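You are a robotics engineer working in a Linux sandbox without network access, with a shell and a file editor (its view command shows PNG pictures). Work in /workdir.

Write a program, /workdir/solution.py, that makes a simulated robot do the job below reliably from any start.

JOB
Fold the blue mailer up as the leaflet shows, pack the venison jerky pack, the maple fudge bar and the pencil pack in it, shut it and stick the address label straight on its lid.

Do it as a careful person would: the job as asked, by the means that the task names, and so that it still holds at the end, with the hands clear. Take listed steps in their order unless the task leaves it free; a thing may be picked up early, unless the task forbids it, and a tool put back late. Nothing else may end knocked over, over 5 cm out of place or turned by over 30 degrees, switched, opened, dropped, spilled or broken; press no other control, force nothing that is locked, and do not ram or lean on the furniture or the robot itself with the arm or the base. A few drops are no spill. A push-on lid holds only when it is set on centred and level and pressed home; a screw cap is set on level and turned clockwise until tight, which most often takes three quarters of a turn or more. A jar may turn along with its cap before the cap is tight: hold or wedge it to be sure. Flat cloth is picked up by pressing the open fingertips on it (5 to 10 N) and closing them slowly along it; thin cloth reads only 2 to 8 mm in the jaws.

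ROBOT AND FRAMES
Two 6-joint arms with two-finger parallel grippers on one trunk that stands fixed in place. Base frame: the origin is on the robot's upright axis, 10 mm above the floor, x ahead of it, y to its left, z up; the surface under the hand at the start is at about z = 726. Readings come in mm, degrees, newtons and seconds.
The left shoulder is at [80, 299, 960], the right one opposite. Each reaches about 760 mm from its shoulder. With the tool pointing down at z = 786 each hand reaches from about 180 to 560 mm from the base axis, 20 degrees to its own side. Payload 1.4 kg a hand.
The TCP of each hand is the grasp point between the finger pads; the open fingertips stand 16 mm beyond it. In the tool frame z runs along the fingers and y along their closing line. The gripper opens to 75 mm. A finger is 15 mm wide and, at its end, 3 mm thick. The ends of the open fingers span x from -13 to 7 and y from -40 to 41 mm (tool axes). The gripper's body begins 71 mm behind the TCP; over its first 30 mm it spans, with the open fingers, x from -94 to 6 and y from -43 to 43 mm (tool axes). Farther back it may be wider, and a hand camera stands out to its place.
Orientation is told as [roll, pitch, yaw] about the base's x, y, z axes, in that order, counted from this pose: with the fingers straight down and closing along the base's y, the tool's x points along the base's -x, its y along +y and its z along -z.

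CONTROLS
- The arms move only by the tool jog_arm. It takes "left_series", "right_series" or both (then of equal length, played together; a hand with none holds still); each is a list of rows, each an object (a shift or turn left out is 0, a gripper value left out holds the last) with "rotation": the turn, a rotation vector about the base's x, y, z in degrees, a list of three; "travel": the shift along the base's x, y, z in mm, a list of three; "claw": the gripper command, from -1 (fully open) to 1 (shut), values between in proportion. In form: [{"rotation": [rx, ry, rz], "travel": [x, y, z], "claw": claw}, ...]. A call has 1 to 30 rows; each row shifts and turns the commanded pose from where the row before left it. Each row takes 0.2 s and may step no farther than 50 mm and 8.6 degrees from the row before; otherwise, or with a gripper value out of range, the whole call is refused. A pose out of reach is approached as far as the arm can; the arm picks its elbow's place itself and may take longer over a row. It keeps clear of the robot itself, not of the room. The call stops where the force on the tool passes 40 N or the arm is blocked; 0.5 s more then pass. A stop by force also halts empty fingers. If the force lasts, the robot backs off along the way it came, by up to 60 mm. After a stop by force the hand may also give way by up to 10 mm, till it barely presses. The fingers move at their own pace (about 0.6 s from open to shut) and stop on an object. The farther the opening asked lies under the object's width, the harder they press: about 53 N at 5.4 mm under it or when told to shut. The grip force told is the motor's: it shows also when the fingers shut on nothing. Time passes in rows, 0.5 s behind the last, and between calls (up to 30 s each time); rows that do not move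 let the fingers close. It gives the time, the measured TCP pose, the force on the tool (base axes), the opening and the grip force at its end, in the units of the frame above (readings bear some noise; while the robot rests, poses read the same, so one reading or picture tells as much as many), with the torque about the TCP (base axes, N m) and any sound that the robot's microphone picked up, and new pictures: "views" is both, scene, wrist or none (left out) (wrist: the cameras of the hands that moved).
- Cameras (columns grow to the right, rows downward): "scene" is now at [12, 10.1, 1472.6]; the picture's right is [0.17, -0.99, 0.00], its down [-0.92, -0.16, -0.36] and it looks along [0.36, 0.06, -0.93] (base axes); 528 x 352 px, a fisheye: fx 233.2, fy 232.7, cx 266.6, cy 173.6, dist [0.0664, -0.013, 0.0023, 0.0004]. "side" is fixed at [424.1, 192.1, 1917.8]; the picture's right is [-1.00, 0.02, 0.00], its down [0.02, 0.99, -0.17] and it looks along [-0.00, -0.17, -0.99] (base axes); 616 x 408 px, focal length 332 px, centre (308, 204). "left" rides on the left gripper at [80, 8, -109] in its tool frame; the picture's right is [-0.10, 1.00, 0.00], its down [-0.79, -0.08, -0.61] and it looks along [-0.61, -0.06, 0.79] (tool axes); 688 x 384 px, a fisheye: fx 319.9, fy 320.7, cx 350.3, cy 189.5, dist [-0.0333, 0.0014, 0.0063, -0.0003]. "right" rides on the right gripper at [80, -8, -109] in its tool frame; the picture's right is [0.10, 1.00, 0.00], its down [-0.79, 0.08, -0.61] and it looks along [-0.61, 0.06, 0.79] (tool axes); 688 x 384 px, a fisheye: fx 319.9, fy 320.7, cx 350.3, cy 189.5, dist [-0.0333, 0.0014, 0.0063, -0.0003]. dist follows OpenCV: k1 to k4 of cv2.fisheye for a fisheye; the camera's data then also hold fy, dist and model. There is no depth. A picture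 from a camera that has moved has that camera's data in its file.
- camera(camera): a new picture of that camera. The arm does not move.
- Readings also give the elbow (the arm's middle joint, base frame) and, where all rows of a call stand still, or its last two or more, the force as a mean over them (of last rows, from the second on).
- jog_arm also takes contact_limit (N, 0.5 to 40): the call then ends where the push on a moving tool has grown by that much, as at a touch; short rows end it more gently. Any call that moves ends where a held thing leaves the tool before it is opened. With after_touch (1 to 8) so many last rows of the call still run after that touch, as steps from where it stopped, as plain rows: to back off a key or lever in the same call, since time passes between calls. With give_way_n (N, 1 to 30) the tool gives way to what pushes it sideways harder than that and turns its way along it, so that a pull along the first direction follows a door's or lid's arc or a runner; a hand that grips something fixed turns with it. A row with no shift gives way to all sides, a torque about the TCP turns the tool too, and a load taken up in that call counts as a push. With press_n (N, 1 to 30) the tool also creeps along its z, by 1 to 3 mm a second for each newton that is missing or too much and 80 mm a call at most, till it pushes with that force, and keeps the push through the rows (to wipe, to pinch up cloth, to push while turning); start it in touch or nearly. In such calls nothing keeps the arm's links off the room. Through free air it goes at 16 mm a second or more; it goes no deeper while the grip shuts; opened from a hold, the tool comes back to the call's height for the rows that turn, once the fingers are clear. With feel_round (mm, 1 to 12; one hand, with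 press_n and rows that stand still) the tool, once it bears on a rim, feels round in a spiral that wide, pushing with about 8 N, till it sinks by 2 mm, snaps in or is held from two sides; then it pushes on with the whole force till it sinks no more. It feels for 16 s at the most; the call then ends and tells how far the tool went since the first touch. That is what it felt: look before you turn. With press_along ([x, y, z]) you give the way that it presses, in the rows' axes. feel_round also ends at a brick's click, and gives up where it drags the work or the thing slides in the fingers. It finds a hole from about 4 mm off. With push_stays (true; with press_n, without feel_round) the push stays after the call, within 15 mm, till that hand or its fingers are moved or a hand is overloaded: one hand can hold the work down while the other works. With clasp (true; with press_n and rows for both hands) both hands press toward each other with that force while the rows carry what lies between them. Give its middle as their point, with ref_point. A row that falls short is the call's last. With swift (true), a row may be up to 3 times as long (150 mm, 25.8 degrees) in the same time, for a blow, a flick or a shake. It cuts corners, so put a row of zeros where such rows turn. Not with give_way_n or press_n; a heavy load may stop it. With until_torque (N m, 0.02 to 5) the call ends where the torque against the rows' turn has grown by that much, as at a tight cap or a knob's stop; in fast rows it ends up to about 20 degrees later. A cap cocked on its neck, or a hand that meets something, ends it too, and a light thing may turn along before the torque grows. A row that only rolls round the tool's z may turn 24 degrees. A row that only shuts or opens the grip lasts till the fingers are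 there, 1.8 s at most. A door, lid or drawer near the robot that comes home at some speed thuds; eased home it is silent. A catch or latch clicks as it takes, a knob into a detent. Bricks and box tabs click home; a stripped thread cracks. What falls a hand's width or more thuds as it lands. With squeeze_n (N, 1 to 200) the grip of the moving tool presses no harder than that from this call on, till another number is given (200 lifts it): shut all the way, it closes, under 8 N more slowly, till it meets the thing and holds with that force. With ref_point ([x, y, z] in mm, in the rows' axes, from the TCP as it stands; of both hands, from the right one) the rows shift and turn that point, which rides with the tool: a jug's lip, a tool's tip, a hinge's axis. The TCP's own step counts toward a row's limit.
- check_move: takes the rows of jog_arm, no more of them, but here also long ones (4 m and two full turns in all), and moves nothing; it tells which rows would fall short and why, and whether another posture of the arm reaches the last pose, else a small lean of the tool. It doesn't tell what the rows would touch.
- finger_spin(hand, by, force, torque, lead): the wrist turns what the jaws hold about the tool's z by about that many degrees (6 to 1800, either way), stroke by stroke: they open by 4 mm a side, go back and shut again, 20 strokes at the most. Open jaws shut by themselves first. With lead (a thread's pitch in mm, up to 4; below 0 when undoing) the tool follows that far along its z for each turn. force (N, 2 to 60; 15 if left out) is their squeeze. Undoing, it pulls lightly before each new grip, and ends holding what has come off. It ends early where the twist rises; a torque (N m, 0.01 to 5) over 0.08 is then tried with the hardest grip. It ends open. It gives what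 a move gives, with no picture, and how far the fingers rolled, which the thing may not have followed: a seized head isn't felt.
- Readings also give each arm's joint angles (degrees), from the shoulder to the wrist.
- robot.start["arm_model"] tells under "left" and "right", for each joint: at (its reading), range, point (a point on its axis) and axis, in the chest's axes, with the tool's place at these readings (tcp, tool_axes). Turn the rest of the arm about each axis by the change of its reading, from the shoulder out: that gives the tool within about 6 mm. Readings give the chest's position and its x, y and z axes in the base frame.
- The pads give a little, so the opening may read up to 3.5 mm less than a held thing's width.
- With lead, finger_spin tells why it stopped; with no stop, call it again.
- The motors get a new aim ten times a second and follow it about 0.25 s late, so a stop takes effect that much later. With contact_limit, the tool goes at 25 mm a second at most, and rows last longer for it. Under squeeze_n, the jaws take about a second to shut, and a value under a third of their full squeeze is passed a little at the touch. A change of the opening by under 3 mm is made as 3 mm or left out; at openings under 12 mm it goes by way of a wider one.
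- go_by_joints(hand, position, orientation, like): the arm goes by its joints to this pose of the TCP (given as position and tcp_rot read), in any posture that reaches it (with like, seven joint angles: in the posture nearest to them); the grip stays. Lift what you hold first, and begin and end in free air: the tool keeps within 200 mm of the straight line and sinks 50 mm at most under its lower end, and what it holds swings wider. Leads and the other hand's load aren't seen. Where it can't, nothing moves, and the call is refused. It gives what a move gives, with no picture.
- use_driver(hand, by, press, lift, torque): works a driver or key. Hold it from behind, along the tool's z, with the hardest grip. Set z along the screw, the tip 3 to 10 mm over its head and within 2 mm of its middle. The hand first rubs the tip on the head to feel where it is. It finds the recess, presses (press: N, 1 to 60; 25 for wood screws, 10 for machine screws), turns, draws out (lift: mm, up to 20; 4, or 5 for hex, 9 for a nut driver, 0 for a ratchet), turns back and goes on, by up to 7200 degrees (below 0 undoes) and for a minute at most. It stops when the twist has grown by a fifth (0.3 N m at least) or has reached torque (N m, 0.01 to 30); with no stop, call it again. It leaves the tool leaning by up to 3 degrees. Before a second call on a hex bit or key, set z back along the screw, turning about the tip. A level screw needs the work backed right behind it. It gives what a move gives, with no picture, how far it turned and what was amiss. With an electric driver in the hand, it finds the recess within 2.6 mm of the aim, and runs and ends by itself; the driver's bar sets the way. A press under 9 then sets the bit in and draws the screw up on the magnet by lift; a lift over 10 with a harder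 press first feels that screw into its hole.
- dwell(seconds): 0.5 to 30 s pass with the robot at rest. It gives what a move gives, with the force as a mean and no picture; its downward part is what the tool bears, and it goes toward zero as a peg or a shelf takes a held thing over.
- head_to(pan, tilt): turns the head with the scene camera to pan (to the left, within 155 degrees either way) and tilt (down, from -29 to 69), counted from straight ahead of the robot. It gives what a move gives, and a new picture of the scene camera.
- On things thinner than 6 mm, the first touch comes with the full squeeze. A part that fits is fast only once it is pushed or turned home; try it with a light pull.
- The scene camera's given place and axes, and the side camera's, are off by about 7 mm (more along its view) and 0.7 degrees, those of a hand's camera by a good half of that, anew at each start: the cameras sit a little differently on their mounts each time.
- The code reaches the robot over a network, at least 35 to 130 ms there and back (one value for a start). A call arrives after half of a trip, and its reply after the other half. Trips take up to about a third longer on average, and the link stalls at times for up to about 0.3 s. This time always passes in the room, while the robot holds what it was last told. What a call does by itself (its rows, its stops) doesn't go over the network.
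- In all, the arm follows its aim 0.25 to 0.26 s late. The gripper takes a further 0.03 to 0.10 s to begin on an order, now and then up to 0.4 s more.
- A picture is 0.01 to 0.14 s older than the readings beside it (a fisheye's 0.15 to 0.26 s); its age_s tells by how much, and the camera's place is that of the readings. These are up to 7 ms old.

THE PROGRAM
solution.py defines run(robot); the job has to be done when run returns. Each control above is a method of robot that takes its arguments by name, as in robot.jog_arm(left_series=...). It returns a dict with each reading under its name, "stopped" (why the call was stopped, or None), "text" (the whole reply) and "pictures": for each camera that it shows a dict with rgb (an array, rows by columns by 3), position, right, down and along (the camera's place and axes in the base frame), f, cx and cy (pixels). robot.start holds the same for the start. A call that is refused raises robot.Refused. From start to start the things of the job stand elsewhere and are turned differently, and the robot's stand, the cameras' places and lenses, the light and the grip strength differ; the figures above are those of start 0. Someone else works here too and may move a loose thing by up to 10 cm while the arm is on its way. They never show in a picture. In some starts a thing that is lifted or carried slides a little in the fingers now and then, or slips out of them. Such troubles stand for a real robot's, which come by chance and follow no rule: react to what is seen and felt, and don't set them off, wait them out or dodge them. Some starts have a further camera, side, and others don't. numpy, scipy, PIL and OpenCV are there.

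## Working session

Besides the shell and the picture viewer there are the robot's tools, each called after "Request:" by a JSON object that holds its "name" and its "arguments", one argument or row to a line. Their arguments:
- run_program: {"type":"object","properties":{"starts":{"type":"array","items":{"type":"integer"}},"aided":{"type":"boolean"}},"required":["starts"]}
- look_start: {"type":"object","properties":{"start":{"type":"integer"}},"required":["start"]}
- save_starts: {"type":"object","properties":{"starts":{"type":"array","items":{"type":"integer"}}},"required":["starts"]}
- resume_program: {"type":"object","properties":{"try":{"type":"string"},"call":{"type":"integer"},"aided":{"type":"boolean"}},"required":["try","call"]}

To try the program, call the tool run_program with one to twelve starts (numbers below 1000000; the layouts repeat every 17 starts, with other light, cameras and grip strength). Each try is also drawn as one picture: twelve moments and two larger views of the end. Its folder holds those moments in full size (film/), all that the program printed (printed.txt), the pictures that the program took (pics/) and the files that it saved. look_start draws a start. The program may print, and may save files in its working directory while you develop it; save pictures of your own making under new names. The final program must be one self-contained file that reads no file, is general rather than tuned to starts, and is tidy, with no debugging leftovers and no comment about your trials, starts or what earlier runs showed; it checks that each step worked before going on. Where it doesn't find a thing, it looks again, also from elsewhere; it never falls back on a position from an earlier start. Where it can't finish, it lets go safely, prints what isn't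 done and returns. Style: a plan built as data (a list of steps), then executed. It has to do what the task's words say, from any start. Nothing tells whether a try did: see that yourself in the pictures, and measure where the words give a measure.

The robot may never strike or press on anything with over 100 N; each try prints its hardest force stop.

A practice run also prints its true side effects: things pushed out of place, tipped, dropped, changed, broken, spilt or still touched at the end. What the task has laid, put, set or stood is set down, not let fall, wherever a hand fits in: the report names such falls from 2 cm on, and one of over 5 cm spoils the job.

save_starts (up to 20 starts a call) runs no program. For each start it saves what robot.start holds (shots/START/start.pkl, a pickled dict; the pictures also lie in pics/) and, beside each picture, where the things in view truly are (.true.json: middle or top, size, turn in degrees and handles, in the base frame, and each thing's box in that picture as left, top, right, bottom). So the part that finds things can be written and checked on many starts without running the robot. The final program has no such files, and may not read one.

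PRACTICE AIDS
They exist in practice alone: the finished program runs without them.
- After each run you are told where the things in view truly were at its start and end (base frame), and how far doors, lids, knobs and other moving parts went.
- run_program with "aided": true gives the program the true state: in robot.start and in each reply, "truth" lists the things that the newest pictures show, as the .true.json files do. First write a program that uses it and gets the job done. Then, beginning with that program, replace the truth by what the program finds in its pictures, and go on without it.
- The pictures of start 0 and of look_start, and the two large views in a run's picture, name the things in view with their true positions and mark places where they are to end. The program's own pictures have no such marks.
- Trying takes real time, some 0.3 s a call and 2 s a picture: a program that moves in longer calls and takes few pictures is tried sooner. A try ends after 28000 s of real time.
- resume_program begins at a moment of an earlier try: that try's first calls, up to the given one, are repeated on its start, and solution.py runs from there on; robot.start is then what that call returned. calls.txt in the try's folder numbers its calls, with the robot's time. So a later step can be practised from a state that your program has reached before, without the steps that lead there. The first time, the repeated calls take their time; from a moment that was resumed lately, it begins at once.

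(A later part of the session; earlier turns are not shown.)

View /workdir/v/a.png

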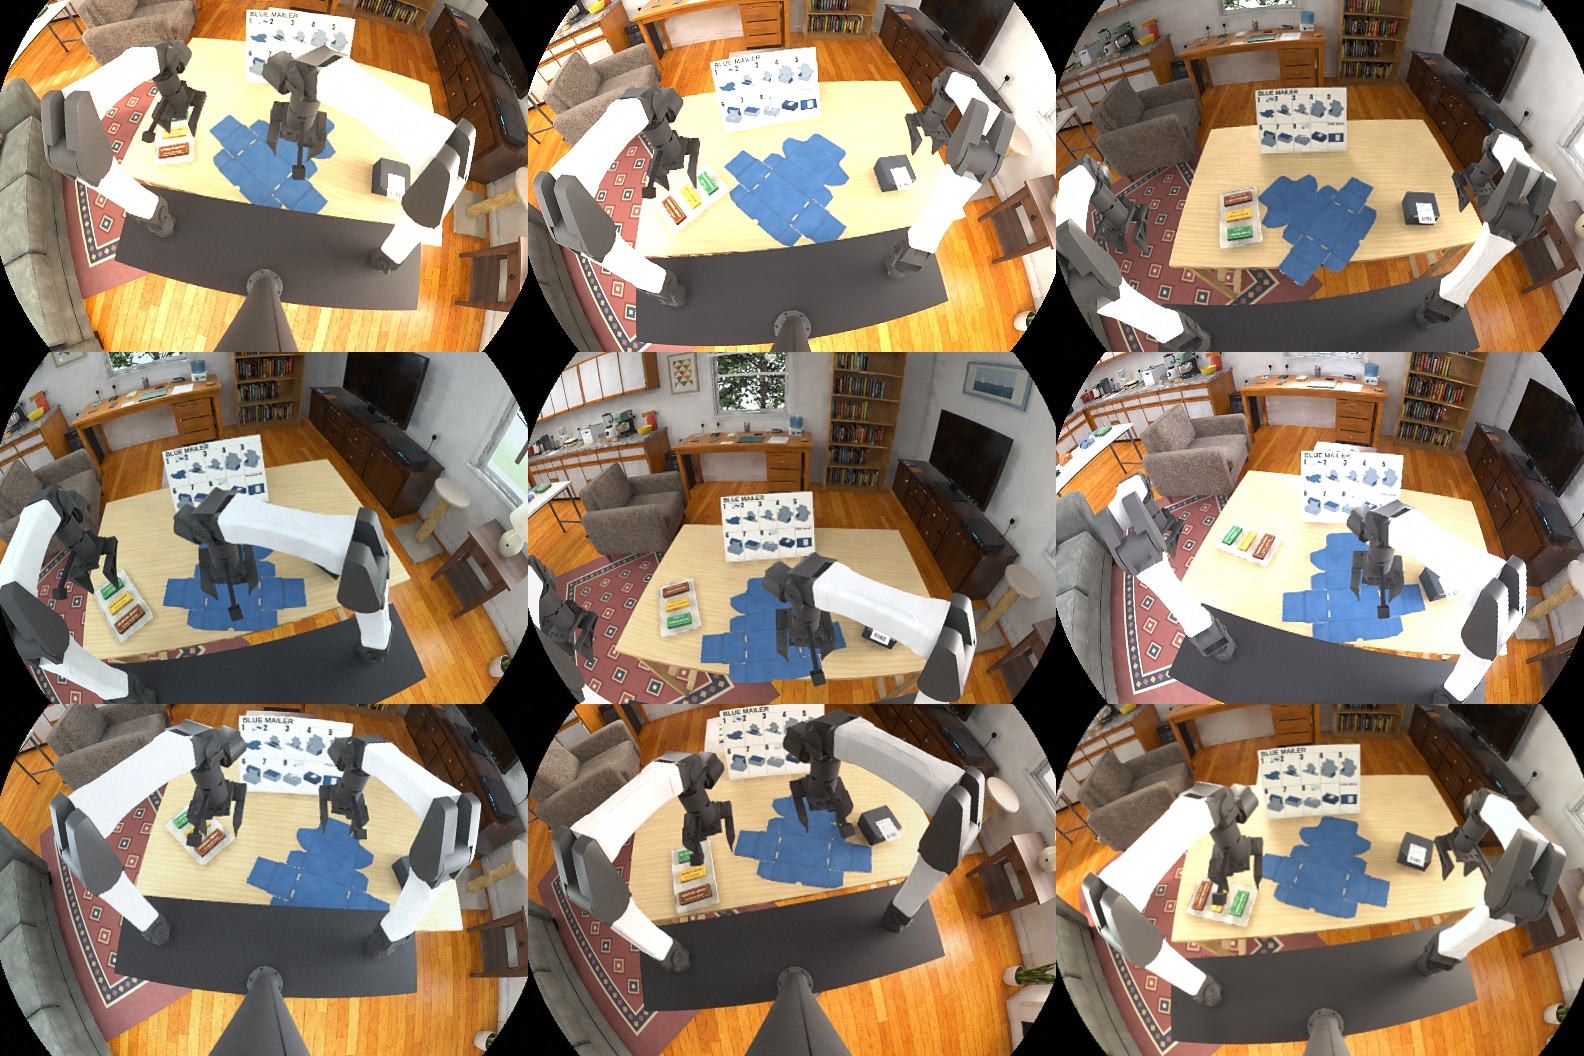

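View /workdir/v/c.png

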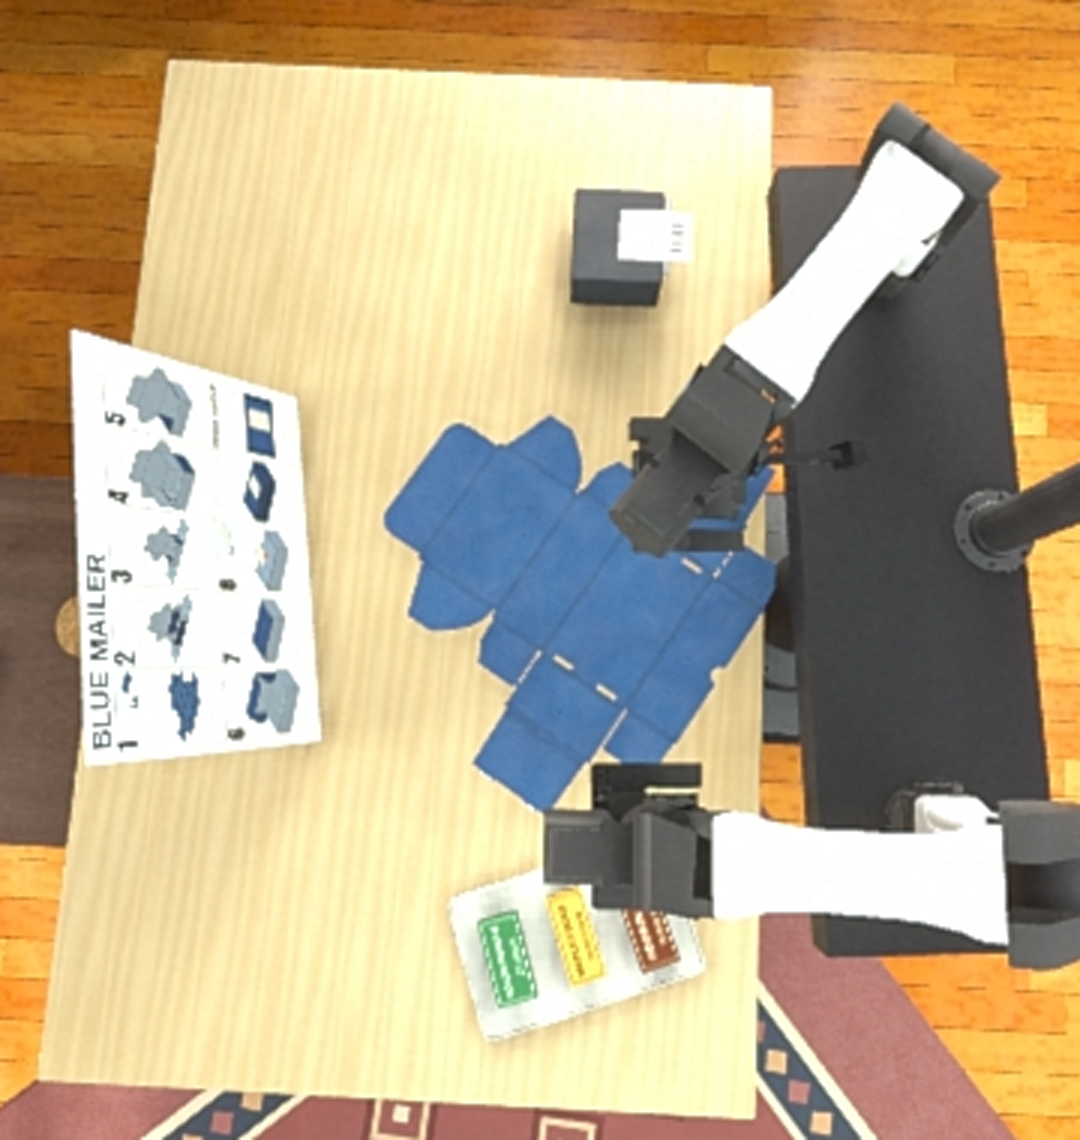

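View /workdir/v/b.png

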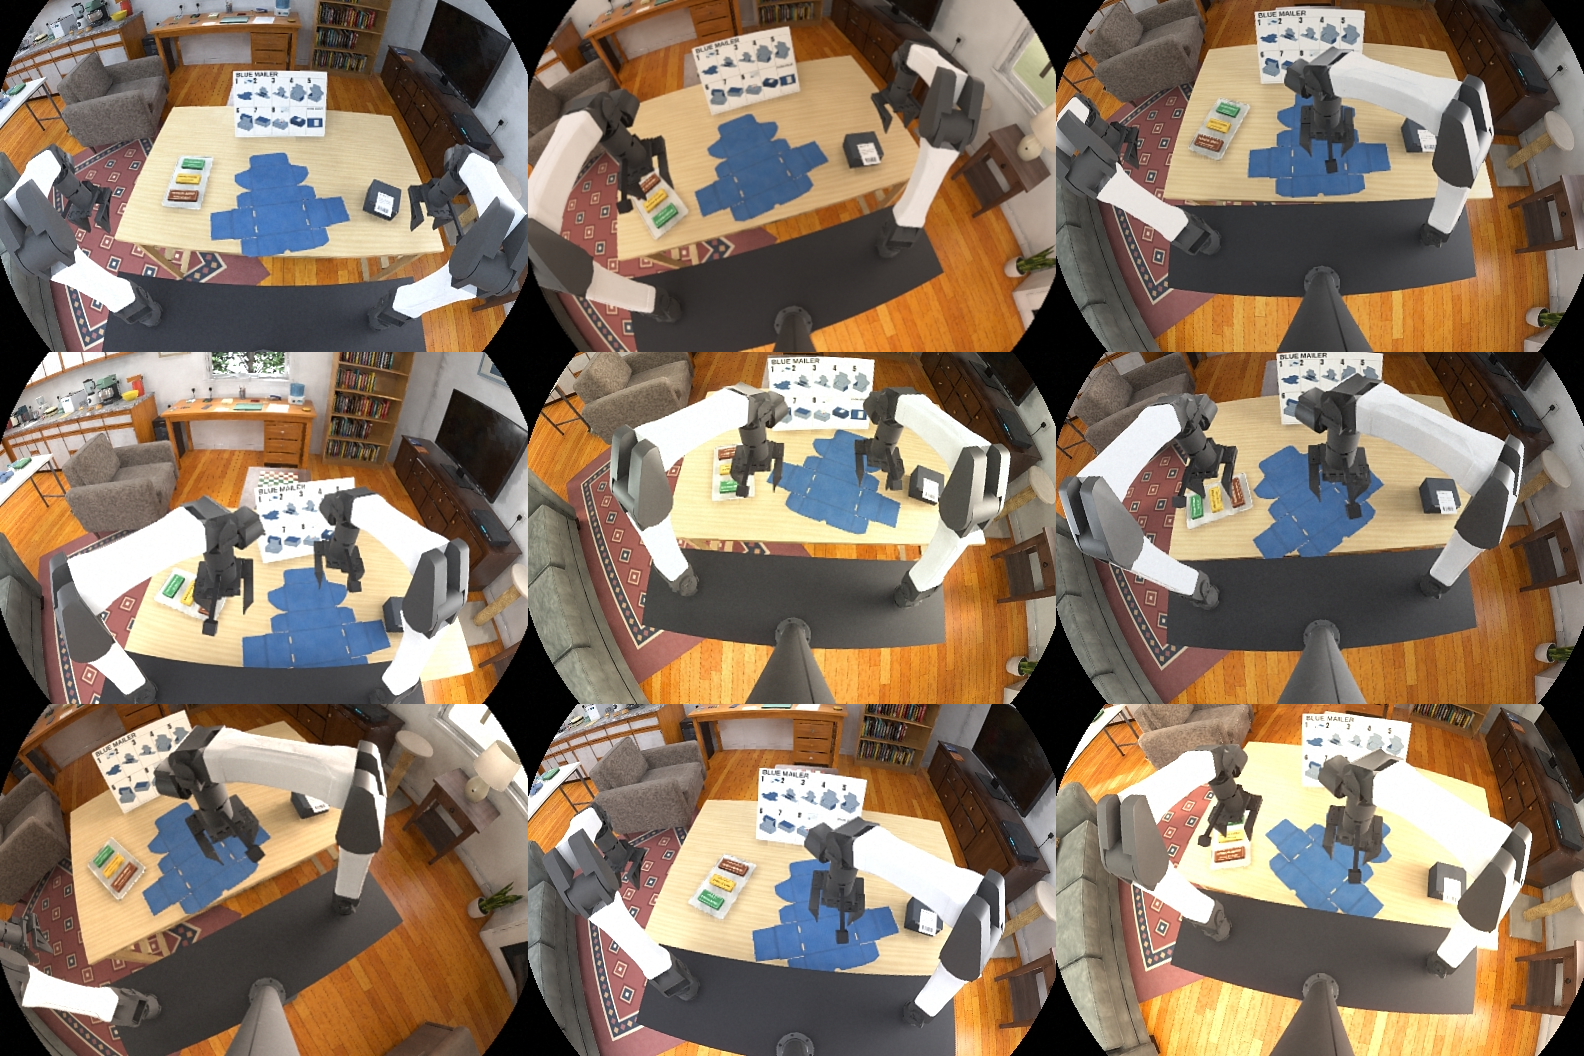

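```bash
cd /workdir; python3 - <<'E'
import json,glob,numpy as np,pickle
A={}
for i in range(17):
    T={}
    for f in glob.glob(f'/workdir/shots/{i}/pics/*.true.json'):
        for t in json.load(open(f))['things']: T[t['name']]=t
    m=T['blue mailer']; c=np.array(m['centre']); a=np.radians(m['yaw'])
    R=np.array([[np.cos(a),np.sin(a),0],[-np.sin(a),np.cos(a),0],[0,0,1]])
    for n,t in T.items():
        if 'pivot' in t:
            A.setdefault(n,[]).append(np.r_[R@(t['centre']-c),R@(t['pivot']-c),R@t['axis'],R@(t['handles'][0]-c) if 'handles' in t else [0,0,0],t['shut_open']])
    d=pickle.load(open(f'shots/{i}/start.pkl','rb'))
    print(i,d['left_position'],d['left_tcp_rot'],d['right_position'],d['right_tcp_rot'],d['head pan, tilt'],d['chest position'],list(d['pictures']), d['pictures']['scene']['position'], d['pictures']['scene']['f'],d['pictures']['left']['f'])
np.set_printoptions(precision=1,suppress=True,linewidth=200)
for n in sorted(A): print(n,len(A[n]),np.mean(A[n],0))
E
```

```text
0 [309.4, 293.6, 941.9] [0.3, 0.0, -0.3] [272.4, -24.9, 977.8] [-0.1, -0.3, 0.3] [9.9, 68.8] [-0.0, -0.0, 959.8] ['scene', 'right', 'left', 'side'] [  12.    10.1 1472.6] 233.2 319.9
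1 [318.0, 236.9, 985.3] [0.3, -0.4, -0.2] [360.3, -474.9, 945.3] [-0.6, -0.2, -0.3] [-8.3, 60.1] [-0.1, 0.1, 960.2] ['scene', 'right', 'left', 'side'] [  24.   -10.2 1482.4] 233.2 319.9
2 [263.9, 461.0, 1009.1] [0.4, 0.1, 0.2] [324.2, -527.4, 947.6] [-0.6, -0.1, -0.3] [-7.7, 48.9] [0.2, -0.1, 959.9] ['scene', 'right', 'left', 'side'] [  36.6  -11.2 1497.5] 233.2 319.9
3 [319.6, 339.4, 1023.7] [0.5, -1.3, -0.4] [272.7, 6.7, 975.8] [0.3, 0.1, 0.2] [-14.0, 50.7] [0.1, -0.1, 960.1] ['scene', 'right', 'left', 'side'] [  33.2  -19.7 1494.9] 233.2 319.9
4 [206.1, 516.1, 1024.7] [0.7, 0.1, 0.3] [269.2, -52.9, 979.7] [0.0, -0.3, 0.2] [-4.3, 35.7] [-0.1, -0.0, 959.9] ['scene', 'right', 'left', 'side'] [  48.1   -7.2 1518. ] 233.2 319.9
5 [246.5, 595.3, 957.3] [0.7, 0.1, 0.3] [270.8, -45.3, 957.4] [0.1, -0.4, 0.2] [14.2, 49.1] [0.0, 0.1, 960.0] ['scene', 'right', 'left', 'side'] [  34.6   20.4 1497.1] 233.2 319.9
6 [304.8, 138.6, 998.4] [0.3, -0.2, -0.3] [356.1, -170.8, 951.0] [0.4, -0.2, 0.3] [3.9, 68.8] [-0.1, 0.1, 959.8] ['scene', 'right', 'left', 'side'] [  12.8    4.  1472.5] 233.2 319.9
7 [306.5, 134.6, 962.5] [0.1, -0.3, -0.3] [304.3, -136.4, 1001.1] [0.3, 0.0, 0.3] [-10.6, 68.8] [0.0, -0.0, 959.9] ['scene', 'right', 'left', 'side'] [  11.8  -10.9 1472.6] 233.2 319.9
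8 [296.3, 156.6, 1003.1] [0.2, -0.3, -0.2] [279.5, -432.2, 955.2] [-0.4, 0.2, -0.3] [-7.8, 60.0] [0.0, -0.1, 960.2] ['scene', 'right', 'left', 'side'] [  24.1   -9.7 1482.5] 233.2 319.9
9 [243.4, 487.3, 961.1] [0.5, 0.1, 0.2] [276.6, -437.8, 960.2] [-0.6, 0.0, -0.3] [0.6, 51.6] [0.0, -0.0, 960.1] ['scene', 'right', 'left', 'side'] [3.4500e+01 8.0000e-01 1.4936e+03] 233.2 319.9
10 [321.9, 227.3, 1011.5] [-0.4, 0.1, -0.4] [368.4, -468.5, 944.0] [-0.6, -0.3, -0.3] [-17.4, 61.0] [-0.1, -0.1, 960.0] ['scene', 'right', 'left', 'side'] [  20.3  -20.9 1481.2] 233.2 319.9
11 [263.5, 584.0, 942.6] [0.6, 0.1, 0.3] [271.6, -22.9, 942.5] [0.3, 0.1, 0.3] [-2.0, 68.8] [0.2, 0.0, 959.8] ['scene', 'right', 'left', 'side'] [  12.9   -2.1 1472.6] 233.2 319.9
12 [259.9, 86.8, 1002.4] [0.1, -0.3, -0.4] [352.9, -177.2, 965.5] [0.6, -0.2, 0.3] [1.9, 44.8] [0.0, 0.0, 959.9] ['scene', 'right', 'left', 'side'] [  41.2    2.8 1503.5] 233.2 319.9
13 [317.3, 103.8, 951.7] [-0.5, 0.0, -0.4] [347.0, -189.9, 951.6] [0.4, -0.3, 0.2] [3.3, 68.8] [0.1, -0.0, 959.9] ['scene', 'right', 'left', 'side'] [  12.7    3.3 1472.6] 233.2 319.9
14 [306.5, 250.4, 973.8] [0.3, -0.1, -0.2] [267.6, -59.7, 998.4] [-0.1, -0.3, 0.3] [-3.3, 68.8] [-0.1, 0.0, 960.1] ['scene', 'right', 'left', 'side'] [  12.8   -3.4 1472.6] 233.2 319.9
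15 [293.9, 561.6, 957.8] [0.7, 0.1, 0.2] [258.1, -87.2, 1022.7] [0.5, 0.1, 0.2] [-28.4, 67.6] [0.0, 0.1, 959.9] ['scene', 'right', 'left', 'side'] [   7.2  -28.8 1473.7] 233.2 319.9
16 [291.9, 563.0, 954.4] [0.5, -0.1, 0.2] [269.3, -50.7, 953.8] [0.1, -0.3, 0.3] [7.0, 56.0] [-0.1, -0.0, 960.2] ['scene', 'right', 'left', 'side'] [  29.     9.2 1487.6] 233.2 319.9
blue mailer back wall 10 [-0.1 95.4  0.  -0.3 58.8  0.   1.  -0.   0.   0.   0.   0.  90.   0. ]
blue mailer front wall 13 [ -0.2 -95.2   0.   -0.2 -59.    0.   -1.    0.    0.    0.    0.    0.   90.    0. ]
blue mailer left back ear 5 [-121.7   94.2    0.   -94.8   96.2    0.    -0.     1.     0.  -141.9   90.4    0.    90.     0. ]
blue mailer left front ear 13 [-121.7  -94.2    0.   -95.2  -96.2    0.    -0.     1.     0.  -141.9  -90.2    0.    90.     0. ]
blue mailer left inner wall 12 [-214.2    0.     0.  -178.2    0.     0.    -0.     1.     0.  -242.4   -0.1    0.    90.     0. ]
blue mailer left lid wing 3 [-114.1  189.2    0.   -87.2  187.7    0.     0.     1.     0.  -142.7  200.5    0.    90.     0. ]
blue mailer left outer wall 14 [-135.1   -0.     0.   -98.5    0.1    0.     0.     1.     0.     0.     0.     0.    90.     0. ]
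blue mailer left wall top 15 [-175.    -0.1    0.  -171.4   -0.3    0.    -0.     1.     0.     0.     0.     0.    90.     0. ]
blue mailer lid 2 [ -0.3 189.5   0.   -0.4 131.9   0.    1.   -0.    0.    0.    0.    0.   90.    0. ]
blue mailer right back ear 12 [121.1  94.1   0.   94.6  96.2   0.   -0.   -1.    0.  141.8  90.1   0.   90.    0. ]
blue mailer right front ear 14 [121.2 -94.2   0.   94.7 -96.5   0.   -0.   -1.    0.  141.8 -90.5   0.   90.    0. ]
blue mailer right inner wall 10 [213.8  -0.5   0.  177.9  -0.4   0.   -0.   -1.    0.  242.   -0.4   0.   90.    0. ]
blue mailer right lid wing 3 [113.9 189.5   0.   86.6 187.9   0.   -0.   -1.    0.  142.5 200.6   0.   90.    0. ]
blue mailer right outer wall 13 [134.8  -0.1   0.   98.1  -0.2   0.    0.   -1.    0.    0.    0.    0.   90.    0. ]
blue mailer right wall top 11 [174.6  -0.5   0.  171.1  -0.2   0.   -0.   -1.    0.    0.    0.    0.   90.    0. ]
blue mailer tuck flap 1 [  2.3 279.9   0.    2.1 246.4   0.    1.   -0.    0.    1.9 304.9   0.   90.    0. ]
```

```bash
cd /workdir; cat > solution.py <<'E'
import numpy as np, json
from scipy.spatial.transform import Rotation as Rot
def run(robot):
    st={'r':robot.start}
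    def mv(h,p,rpy,claw=None,views=None):
        r=st['r']
        p0=np.array(r[h+'_position']); R0=Rot.from_euler('xyz',r[h+'_tcp_rot'],degrees=True)
        d=np.array(p)-p0; rv=(Rot.from_euler('xyz',rpy,degrees=True)*R0.inv()).as_rotvec(degrees=True)
        n=int(max(np.linalg.norm(d)/35,np.linalg.norm(rv)/7))+1
        rows=[{'travel':list(d/n),'rotation':list(rv/n)} for _ in range(n)]
        if claw is not None: rows[0]['claw']=claw
        rows+= [{}]
        kw={h+'_series':rows}
        if views: kw['views']=views
        st['r']=robot.jog_arm(**kw)
        print('GOAL',p,rpy); print(st['r']['text'])
    mv('right',[300,-400,980],[0,0,0])
    r=robot.head_to(pan=0,tilt=55); print(r['text']); print(r.keys()); print(json.dumps(r.get('truth')))
    for y in (-130,0,130):
        mv('right',[640,y,960],[0,-25,0],views='wrist')
    for y in (130,0,-130):
        mv('right',[610,y,860],[0,-25,0],views='wrist')
    mv('right',[420,0,900],[0,25,0],views='wrist')
    mv('right',[300,0,900],[0,25,0],views='wrist')
    mv('right',[300,-130,820],[0,25,0],views='wrist')
    mv('right',[330,-385,860],[0,10,0],views='wrist')
    mv('right',[300,-385,800],[0,0,0],claw=1,views='both')
E
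```

```text
(no output)
```

Request:
{"name": "run_program", "arguments": {
  "starts": [11],
  "aided": true
}}

```text
start 11: the program ran to its end; ended at 20 s after 13 calls; force stops 0; side effects: none; picture: runs/002_start11/film.png
truly, at the start (base frame, mm): blue mailer middle [352.0, -4.0, 727.0], turned -89.0 degrees; venison jerky pack middle [437.0, 415.0, 738.0], turned -109.0 degrees; blue mailer inside top [356.0, -4.0, 729.0], turned -89.0 degrees; maple fudge bar middle [512.0, 386.0, 738.0], turned -111.0 degrees; pencil pack middle [586.0, 357.0, 738.0], turned -113.0 degrees; address label middle [381.0, -385.0, 801.0], turned -88.0 degrees; blue mailer front wall middle [256.0, -6.0, 727.0], turned to 0.0 degrees (shut 90.0, open 0.0); blue mailer right front ear middle [260.0, -127.0, 727.0], turned to -0.0 degrees (shut 90.0, open 0.0); blue mailer left front ear middle [255.0, 116.0, 727.0], turned to -0.0 degrees (shut 90.0, open 0.0); blue mailer right outer wall middle [354.0, -139.0, 727.0], turned to -0.0 degrees (shut 90.0, open 0.0); blue mailer left outer wall middle [349.0, 131.0, 727.0], turned to -0.0 degrees (shut 90.0, open 0.0); blue mailer right wall top middle [355.0, -179.0, 727.0], turned to 0.0 degrees (shut 90.0, open 0.0); blue mailer back wall middle [447.0, -2.0, 727.0], turned to -0.0 degrees (shut 90.0, open 0.0); blue mailer right back ear middle [448.0, -123.0, 727.0], turned to 0.0 degrees (shut 90.0, open 0.0); blue mailer left wall top middle [348.0, 171.0, 727.0], turned to 0.0 degrees (shut 90.0, open 0.0); blue mailer right inner wall middle [356.0, -218.0, 727.0], turned to 0.0 degrees (shut 90.0, open 0.0)
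truly, at the end (base frame, mm): blue mailer middle [352.0, -4.0, 727.0], turned -89.0 degrees; venison jerky pack middle [437.0, 415.0, 738.0], turned -109.0 degrees; blue mailer inside top [356.0, -4.0, 729.0], turned -89.0 degrees; maple fudge bar middle [512.0, 386.0, 738.0], turned -111.0 degrees; pencil pack middle [586.0, 357.0, 738.0], turned -113.0 degrees; address label middle [381.0, -385.0, 801.0], turned -88.0 degrees; label feeder middle [422.0, -384.0, 763.0], turned -88.0 degrees; blue mailer right inner wall middle [356.0, -218.0, 727.0], turned to 0.0 degrees (shut 90.0, open 0.0); blue mailer right wall top middle [355.0, -179.0, 727.0], turned to 0.0 degrees (shut 90.0, open 0.0); blue mailer right outer wall middle [354.0, -139.0, 727.0], turned to -0.0 degrees (shut 90.0, open 0.0); blue mailer right front ear middle [260.0, -127.0, 727.0], turned to -0.0 degrees (shut 90.0, open 0.0); blue mailer right back ear middle [448.0, -123.0, 727.0], turned to 0.0 degrees (shut 90.0, open 0.0); blue mailer right lid wing middle [543.0, -115.0, 727.0], turned to 0.0 degrees (shut 90.0, open 0.0); treat tray middle [512.0, 386.0, 730.0], turned -111.0 degrees; blue mailer front wall middle [256.0, -6.0, 727.0], turned to 0.0 degrees (shut 90.0, open 0.0); blue mailer back wall middle [447.0, -2.0, 727.0], turned to -0.0 degrees (shut 90.0, open 0.0)
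truly, parts that move: blue mailer front wall turns from 90 (shut) to 0 (open) degrees: 0 at the start, 0 to 0 on the way, 0 at the end; blue mailer right front ear turns from 90 (shut) to 0 (open) degrees: -0 at the start, -0 to -0 on the way, -0 at the end; blue mailer left front ear turns from 90 (shut) to 0 (open) degrees: -0 at the start, -0 to -0 on the way, -0 at the end; blue mailer right outer wall turns from 90 (shut) to 0 (open) degrees: -0 at the start, -0 to -0 on the way, -0 at the end; blue mailer left outer wall turns from 90 (shut) to 0 (open) degrees: -0 at the start, -0 to -0 on the way, -0 at the end; blue mailer right wall top turns from 90 (shut) to 0 (open) degrees: 0 at the start, 0 to 0 on the way, 0 at the end; blue mailer back wall turns from 90 (shut) to 0 (open) degrees: -0 at the start, -0 to -0 on the way, -0 at the end; blue mailer right back ear turns from 90 (shut) to 0 (open) degrees: 0 at the start, 0 to 0 on the way, 0 at the end
0.0, 959.8]
chest axes: [[1.0, 0.0, 0.0], [0.0, 1.0, 0.0], [0.0, 0.0, 1.0]]
head pan, tilt: [0.0, 55.1]
GOAL [300, -130, 820] [0, 25, 0]
t: 16.2
left_position: [263.3, 584.2, 942.7]
left_tcp_rot: [0.7, 0.1, 0.3]
left_ft_force: [0.8, 0.0, -0.6]
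left_ft_torque: [0.05, 0.0, 0.0]
left_grip_width: 75.0
left_finger_force: 0.1
left_joint angles: [-48.8, 23.1, 0.0, 85.2, 71.3, 90.5, -48.4]
left_elbow: [141.2, 393.1, 1203.0]
right_position: [300.4, -131.5, 821.3]
right_tcp_rot: [-0.3, 25.1, -0.6]
right_ft_force: [2.1, 1.8, -1.1]
right_ft_torque: [-0.04, 0.01, -0.02]
right_grip_width: 75.0
right_finger_force: 0.1
right_joint angles: [25.6, 43.5, 0.0, 91.4, 68.1, 79.4, 24.0]
right_elbow: [241.9, -213.0, 1152.0]
right joints allow a turn about the tool's z of: [90.0, -150.0]
chest position: [0.2, 0.0, 959.8]
chest axes: [[1.0, 0.0, 0.0], [0.0, 1.0, 0.0], [0.0, 0.0, 1.0]]
head pan, tilt: [0.0, 55.1]
GOAL [330, -385, 860] [0, 10, 0]
t: 18.6
left_position: [263.2, 584.2, 942.7]
left_tcp_rot: [0.7, 0.1, 0.4]
left_ft_force: [-0.7, -0.5, 0.0]
left_ft_torque: [0.04, 0.0, -0.01]
left_grip_width: 75.0
left_finger_force: 0.0
left_joint angles: [-48.8, 23.1, 0.0, 85.2, 71.3, 90.5, -48.4]
left_elbow: [141.2, 393.1, 1203.0]
right_position: [327.7, -383.4, 859.6]
right_tcp_rot: [0.5, 9.9, 0.1]
right_ft_force: [0.2, 0.1, 0.6]
right_ft_torque: [0.01, 0.06, -0.06]
right_grip_width: 75.0
right_finger_force: 0.0
right_joint angles: [-14.0, 25.9, 0.0, 103.5, 60.4, 91.9, -13.9]
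right_elbow: [191.0, -333.0, 1198.0]
right joints allow a turn about the tool's z of: [140.0, -100.0]
chest position: [0.2, 0.0, 959.8]
chest axes: [[1.0, 0.0, 0.0], [0.0, 1.0, 0.0], [0.0, 0.0, 1.0]]
head pan, tilt: [0.0, 55.1]
GOAL [300, -385, 800] [0, 0, 0]
t: 19.8
left_position: [263.3, 584.2, 942.7]
left_tcp_rot: [0.7, 0.1, 0.3]
left_ft_force: [-0.3, -0.2, 0.0]
left_ft_torque: [0.06, -0.02, -0.02]
left_grip_width: 75.0
left_finger_force: 0.2
left_joint angles: [-48.8, 23.1, 0.0, 85.2, 71.3, 90.5, -48.4]
left_elbow: [141.2, 393.1, 1203.0]
right_position: [300.5, -385.1, 801.6]
right_tcp_rot: [-0.2, 0.4, 0.1]
right_ft_force: [3.0, 0.2, -0.1]
right_ft_torque: [-0.04, 0.03, -0.02]
right_grip_width: 0.0
right_finger_force: 35.6
right_joint angles: [-16.5, 19.8, 0.0, 125.4, 35.1, 90.3, -16.6]
right_elbow: [165.0, -331.1, 1208.1]
right joints allow a turn about the tool's z of: [140.0, -100.0]
chest position: [0.2, 0.0, 959.8]
chest axes: [[1.0, 0.0, 0.0], [0.0, 1.0, 0.0], [0.0, 0.0, 1.0]]
head pan, tilt: [0.0, 55.1]
```

```bash
cd /workdir; ls -R runs/002*; cat runs/002*/calls.txt; head -c 6000 runs/002*/printed.txt | tail -c 5000
```

```text
runs/002_start11:
calls.txt
film
film.png
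pics
printed.txt
solution.py

runs/002_start11/film:
00_0s.png
01_0s.png
02_4s.png
03_4s.png
04_9s.png
05_9s.png
06_14s.png
07_14s.png
08_20s.png
09_20s.png
10_20s.png
11_20s.png

runs/002_start11/pics:
000_left.json
000_left.png
000_right.json
000_right.png
000_scene.json
000_scene.png
000_side.json
000_side.png
002_scene.json
002_scene.png
003_right.json
003_right.png
004_right.json
004_right.png
005_right.json
005_right.png
006_right.json
006_right.png
008_right.json
008_right.png
009_right.json
009_right.png
010_right.json
010_right.png
011_right.json
011_right.png
013_right.json
013_right.png
014_right.json
014_right.png
015_right.json
015_right.png
015_scene.json
015_scene.png
1 3.0 s jog_arm
2 4.2 s head_to
3 7.0 s jog_arm
4 7.8 s jog_arm
5 8.6 s jog_arm
6 9.3 s jog_arm
7 10.1 s jog_arm
8 11.5 s jog_arm
9 12.3 s jog_arm
10 14.5 s jog_arm
11 16.2 s jog_arm
12 18.6 s jog_arm
13 19.8 s jog_arm
angles: [-48.8, 23.1, 0.0, 85.2, 71.3, 90.5, -48.4]
left_elbow: [141.2, 393.1, 1203.0]
right_position: [300.1, -401.7, 980.7]
right_tcp_rot: [-0.3, -0.2, -0.3]
right_ft_force: [-3.2, 1.6, -1.2]
right_ft_torque: [0.0, -0.03, -0.03]
right_grip_width: 75.0
right_finger_force: 0.0
right_joint angles: [-19.6, 6.1, 0.0, 98.0, 75.6, 90.2, -19.3]
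right_elbow: [105.0, -315.9, 1222.0]
chest position: [0.2, 0.0, 959.8]
chest axes: [[1.0, 0.0, 0.0], [0.0, 1.0, 0.0], [0.0, 0.0, 1.0]]
head pan, tilt: [0.0, 55.1]
dict_keys(['stopped', 'text', 't', 'left_position', 'left_tcp_rot', 'left_ft_force', 'left_ft_torque', 'left_grip_width', 'left_finger_force', 'left_joint angles', 'left_elbow', 'right_position', 'right_tcp_rot', 'right_ft_force', 'right_ft_torque', 'right_grip_width', 'right_finger_force', 'right_joint angles', 'right_elbow', 'chest position', 'chest axes', 'head pan, tilt', 'truth', 'pictures'])
[{"name": "blue mailer", "centre": [352.0, -4.0, 727.0], "size": [196.0, 118.0, 3.0], "yaw": -89.0, "tilt": 0, "foot_top_z": [726.0, 729.0]}, {"name": "venison jerky pack", "centre": [437.0, 415.0, 738.0], "size": [118.0, 46.0, 16.0], "yaw": -109.0, "tilt": 0, "foot_top_z": [730.0, 746.0]}, {"name": "blue mailer inside", "top": [356.0, -4.0, 729.0], "size": [152.0, 91.0], "yaw": -89.0}, {"name": "maple fudge bar", "centre": [512.0, 386.0, 738.0], "size": [100.0, 42.0, 16.0], "yaw": -111.0, "tilt": 0, "foot_top_z": [730.0, 746.0]}, {"name": "pencil pack", "centre": [586.0, 357.0, 738.0], "size": [95.0, 46.0, 16.0], "yaw": -113.0, "tilt": 0, "foot_top_z": [730.0, 746.0]}, {"name": "address label", "centre": [381.0, -385.0, 801.0], "size": [62.0, 85.0, 0.0], "yaw": -88.0, "tilt": 0, "foot_top_z": [800.0, 801.0]}, {"name": "label feeder", "centre": [422.0, -384.0, 763.0], "size": [120.0, 118.0, 75.0], "yaw": -88.0, "tilt": 0, "foot_top_z": [726.0, 801.0]}, {"name": "blue mailer right inner wall", "centre": [356.0, -218.0, 727.0], "handles": [[356.0, -246.0, 727.0]], "moves": "turns", "axis": [-1.0, -0.02, 0.0], "pivot": [355.0, -182.0, 727.0], "now": 0.0, "shut_open": [90.0, 0.0]}, {"name": "blue mailer right wall top", "centre":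 [355.0, -179.0, 727.0], "moves": "turns", "axis": [-1.0, -0.02, 0.0], "pivot": [355.0, -175.0, 727.0], "now": 0.0, "shut_open": [90.0, 0.0]}, {"name": "blue mailer right outer wall", "centre": [354.0, -139.0, 727.0], "moves": "turns", "axis": [-1.0, -0.02, 0.0], "pivot": [354.0, -102.0, 727.0], "now": -0.0, "shut_open": [90.0, 0.0]}, {"name": "blue mailer right front ear", "centre": [260.0, -127.0, 727.0], "handles": [[264.0, -147.0, 727.0]], "moves": "turns", "axis": [-1.0, -0.02, 0.0], "pivot": [257.0, -101.0, 727.0], "now": -0.0, "shut_open": [90.0, 0.0]}, {"name": "treat tray", "centre": [512.0, 386.0, 730.0], "size": [160.0, 260.0, 9.0], "yaw": -111.0, "tilt": 0, "foot_top_z": [726.0, 735.0]}, {"name": "blue mailer right back ear", "centre": [448.0, -123.0, 727.0], "handles": [[445.0, -144.0, 727.0]], "moves": "turns", "axis": [-1.0, -0.02, 0.0], "pivot": [450.0, -97.0, 727.0], "now": 0.0, "shut_open": [90.0, 0.0]}, {"name": "blue mailer left inner wall", "centre": [348.0, 210.0, 727.0], "handles": [[347.0, 238.0, 727.0]], "moves": "turns", "axis": [1.0, 0.02, 0.0], "pivot": [348.0, 174.0, 727.0], "now": 0.0, "shut_open": [90.0, 0.0]}]
GOAL [640, -130, 960] [0, -25, 0]
t: 7.0
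left_position: [263.2, 584.2, 942.7]
left_tcp_rot: [0.7, 0.1, 0.4]
left_ft_force: [-0.9, -0.6, -0.6]
left_ft_torque: [0.03, 0.0, 0.01]
left_grip_width: 75.0
left_finger_force: 0.1
left_joint angles: [-48.8, 23.1, 0.0, 85.2, 71.3, 90.5, -48.4]
left_elbow: [141.2, 393.1, 1203.0]
right_position: [560.0, -190.9, 964.2]
right_tcp_rot: [0.3, -19.5, 0.6]
right_ft_force: [-1.6, 0.2, 0.9]
right_ft_torque: [0.02, -0.02, 0.03]
right_grip_width: 75.0
right_finger_force: 0.1
right_joint angles: [12.5, 59.7, 0.0, 17.7, 83.5, 93.6, 11.3]
right_elbow: [302.0, -245.7, 1092.8]
right hand out of reach, approached as far as the arm can: row 11 (row 11: joint 4 at its end (1 is at the shoulder); short by 36.0 mm and 2.0 degrees)
right joints allow a turn about the tool's z of: [0.0, -130.0]
chest position: [0.2, 0.0, 959.8]
chest axes: [[1.0, 0.0, 0.0], [0.0, 1.0, 0.0], [0.0, 0.0, 1.0]]
head pan, tilt: [0.0, 55.1]
GOAL [640, 0, 960] [0, -25, 0]
t: 7.8
left_position: [263.3, 584.2, 942.7]
left_tcp_rot: [0.7, 0.1, 0.3]
left_ft_force: [-0.7, -0.5, -0.9]
left_ft_torque: [-0.01, -0.02, -0.01]
left_grip_width: 75.0
left_finger_force: 0.2
left_joint angles: [-48.8, 23.1, 0.0, 85.2, 71.3, 90.5, -48.4]
left_elbow: [141.2, 393.1, 1203.0]
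right_position: [560.5, -189.2, 963.1]
right_tcp_rot: [0.3, -19.4, 0.6]
right_ft_force: [-1.3, -0.2, 0.3]
right_ft_torque: [0.04, -0.01, 0.03]
right_grip_width: 75.0
right_finger_force: 0.0
right_joint angles: [12.7, 60.5, 0.0, 16.3, 84.1, 93.7, 11.4]
right_elbow: [303.9, -245.0, 1089.8]
right hand out of reach, approached as far as the arm can: row 1 (row 1: the arm can't take that pose from this posture; short by 31.
```

View /workdir/runs/002_start11/film.png

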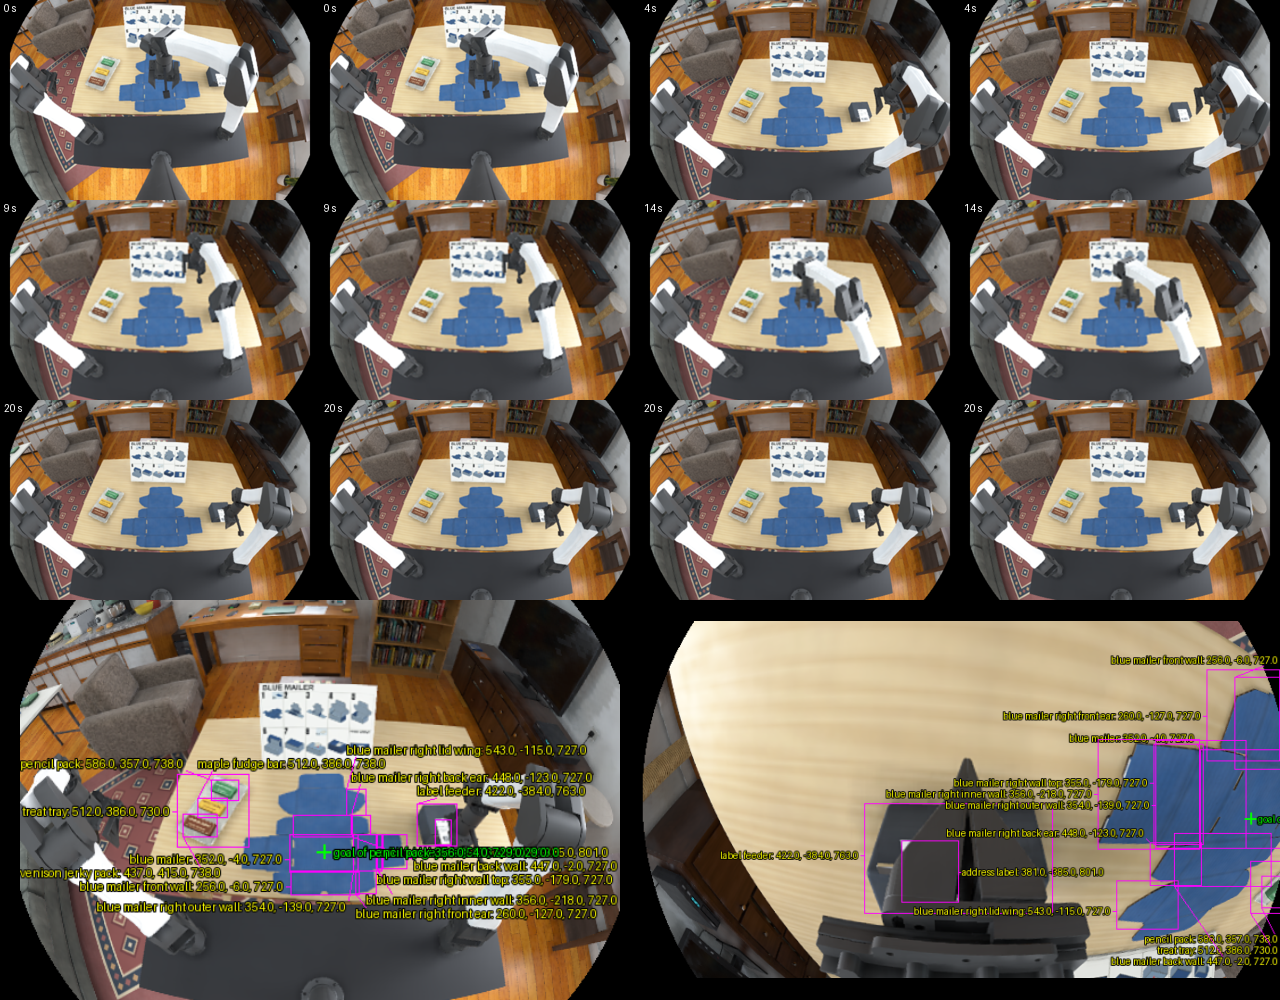

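```bash
cd /workdir; cat > mont.py <<'E'
import sys,cv2,numpy as np,glob,os
# usage: mont.py out cols scale files...
out,cols,sc=sys.argv[1],int(sys.argv[2]),float(sys.argv[3])
ims=[]
for f in sys.argv[4:]:
    im=cv2.imread(f)
    if im is None: print('missing',f); continue
    b=os.path.basename(f)
    if ('_left' in b or '_right' in b) : im=cv2.rotate(im,cv2.ROTATE_180)
    im=cv2.resize(im,None,fx=sc,fy=sc,interpolation=cv2.INTER_CUBIC if sc>1 else cv2.INTER_AREA)
    cv2.putText(im,b[:-4],(4,14),0,0.5,(0,0,0),3);cv2.putText(im,b[:-4],(4,14),0,0.5,(0,255,255),1)
    ims.append(im)
H=max(i.shape[0] for i in ims);W=max(i.shape[1] for i in ims)
rows=(len(ims)+cols-1)//cols
M=np.zeros((rows*H,cols*W,3),np.uint8)
for k,im in enumerate(ims):
    M[k//cols*H:k//cols*H+im.shape[0],k%cols*W:k%cols*W+im.shape[1]]=im
cv2.imwrite(out,M)
E
P=runs/002_start11/pics; python3 mont.py v/a.png 2 1 $P/003_right.png $P/009_right.png $P/010_right.png $P/011_right.png $P/013_right.png $P/014_right.png
```

```text
(no output)
```

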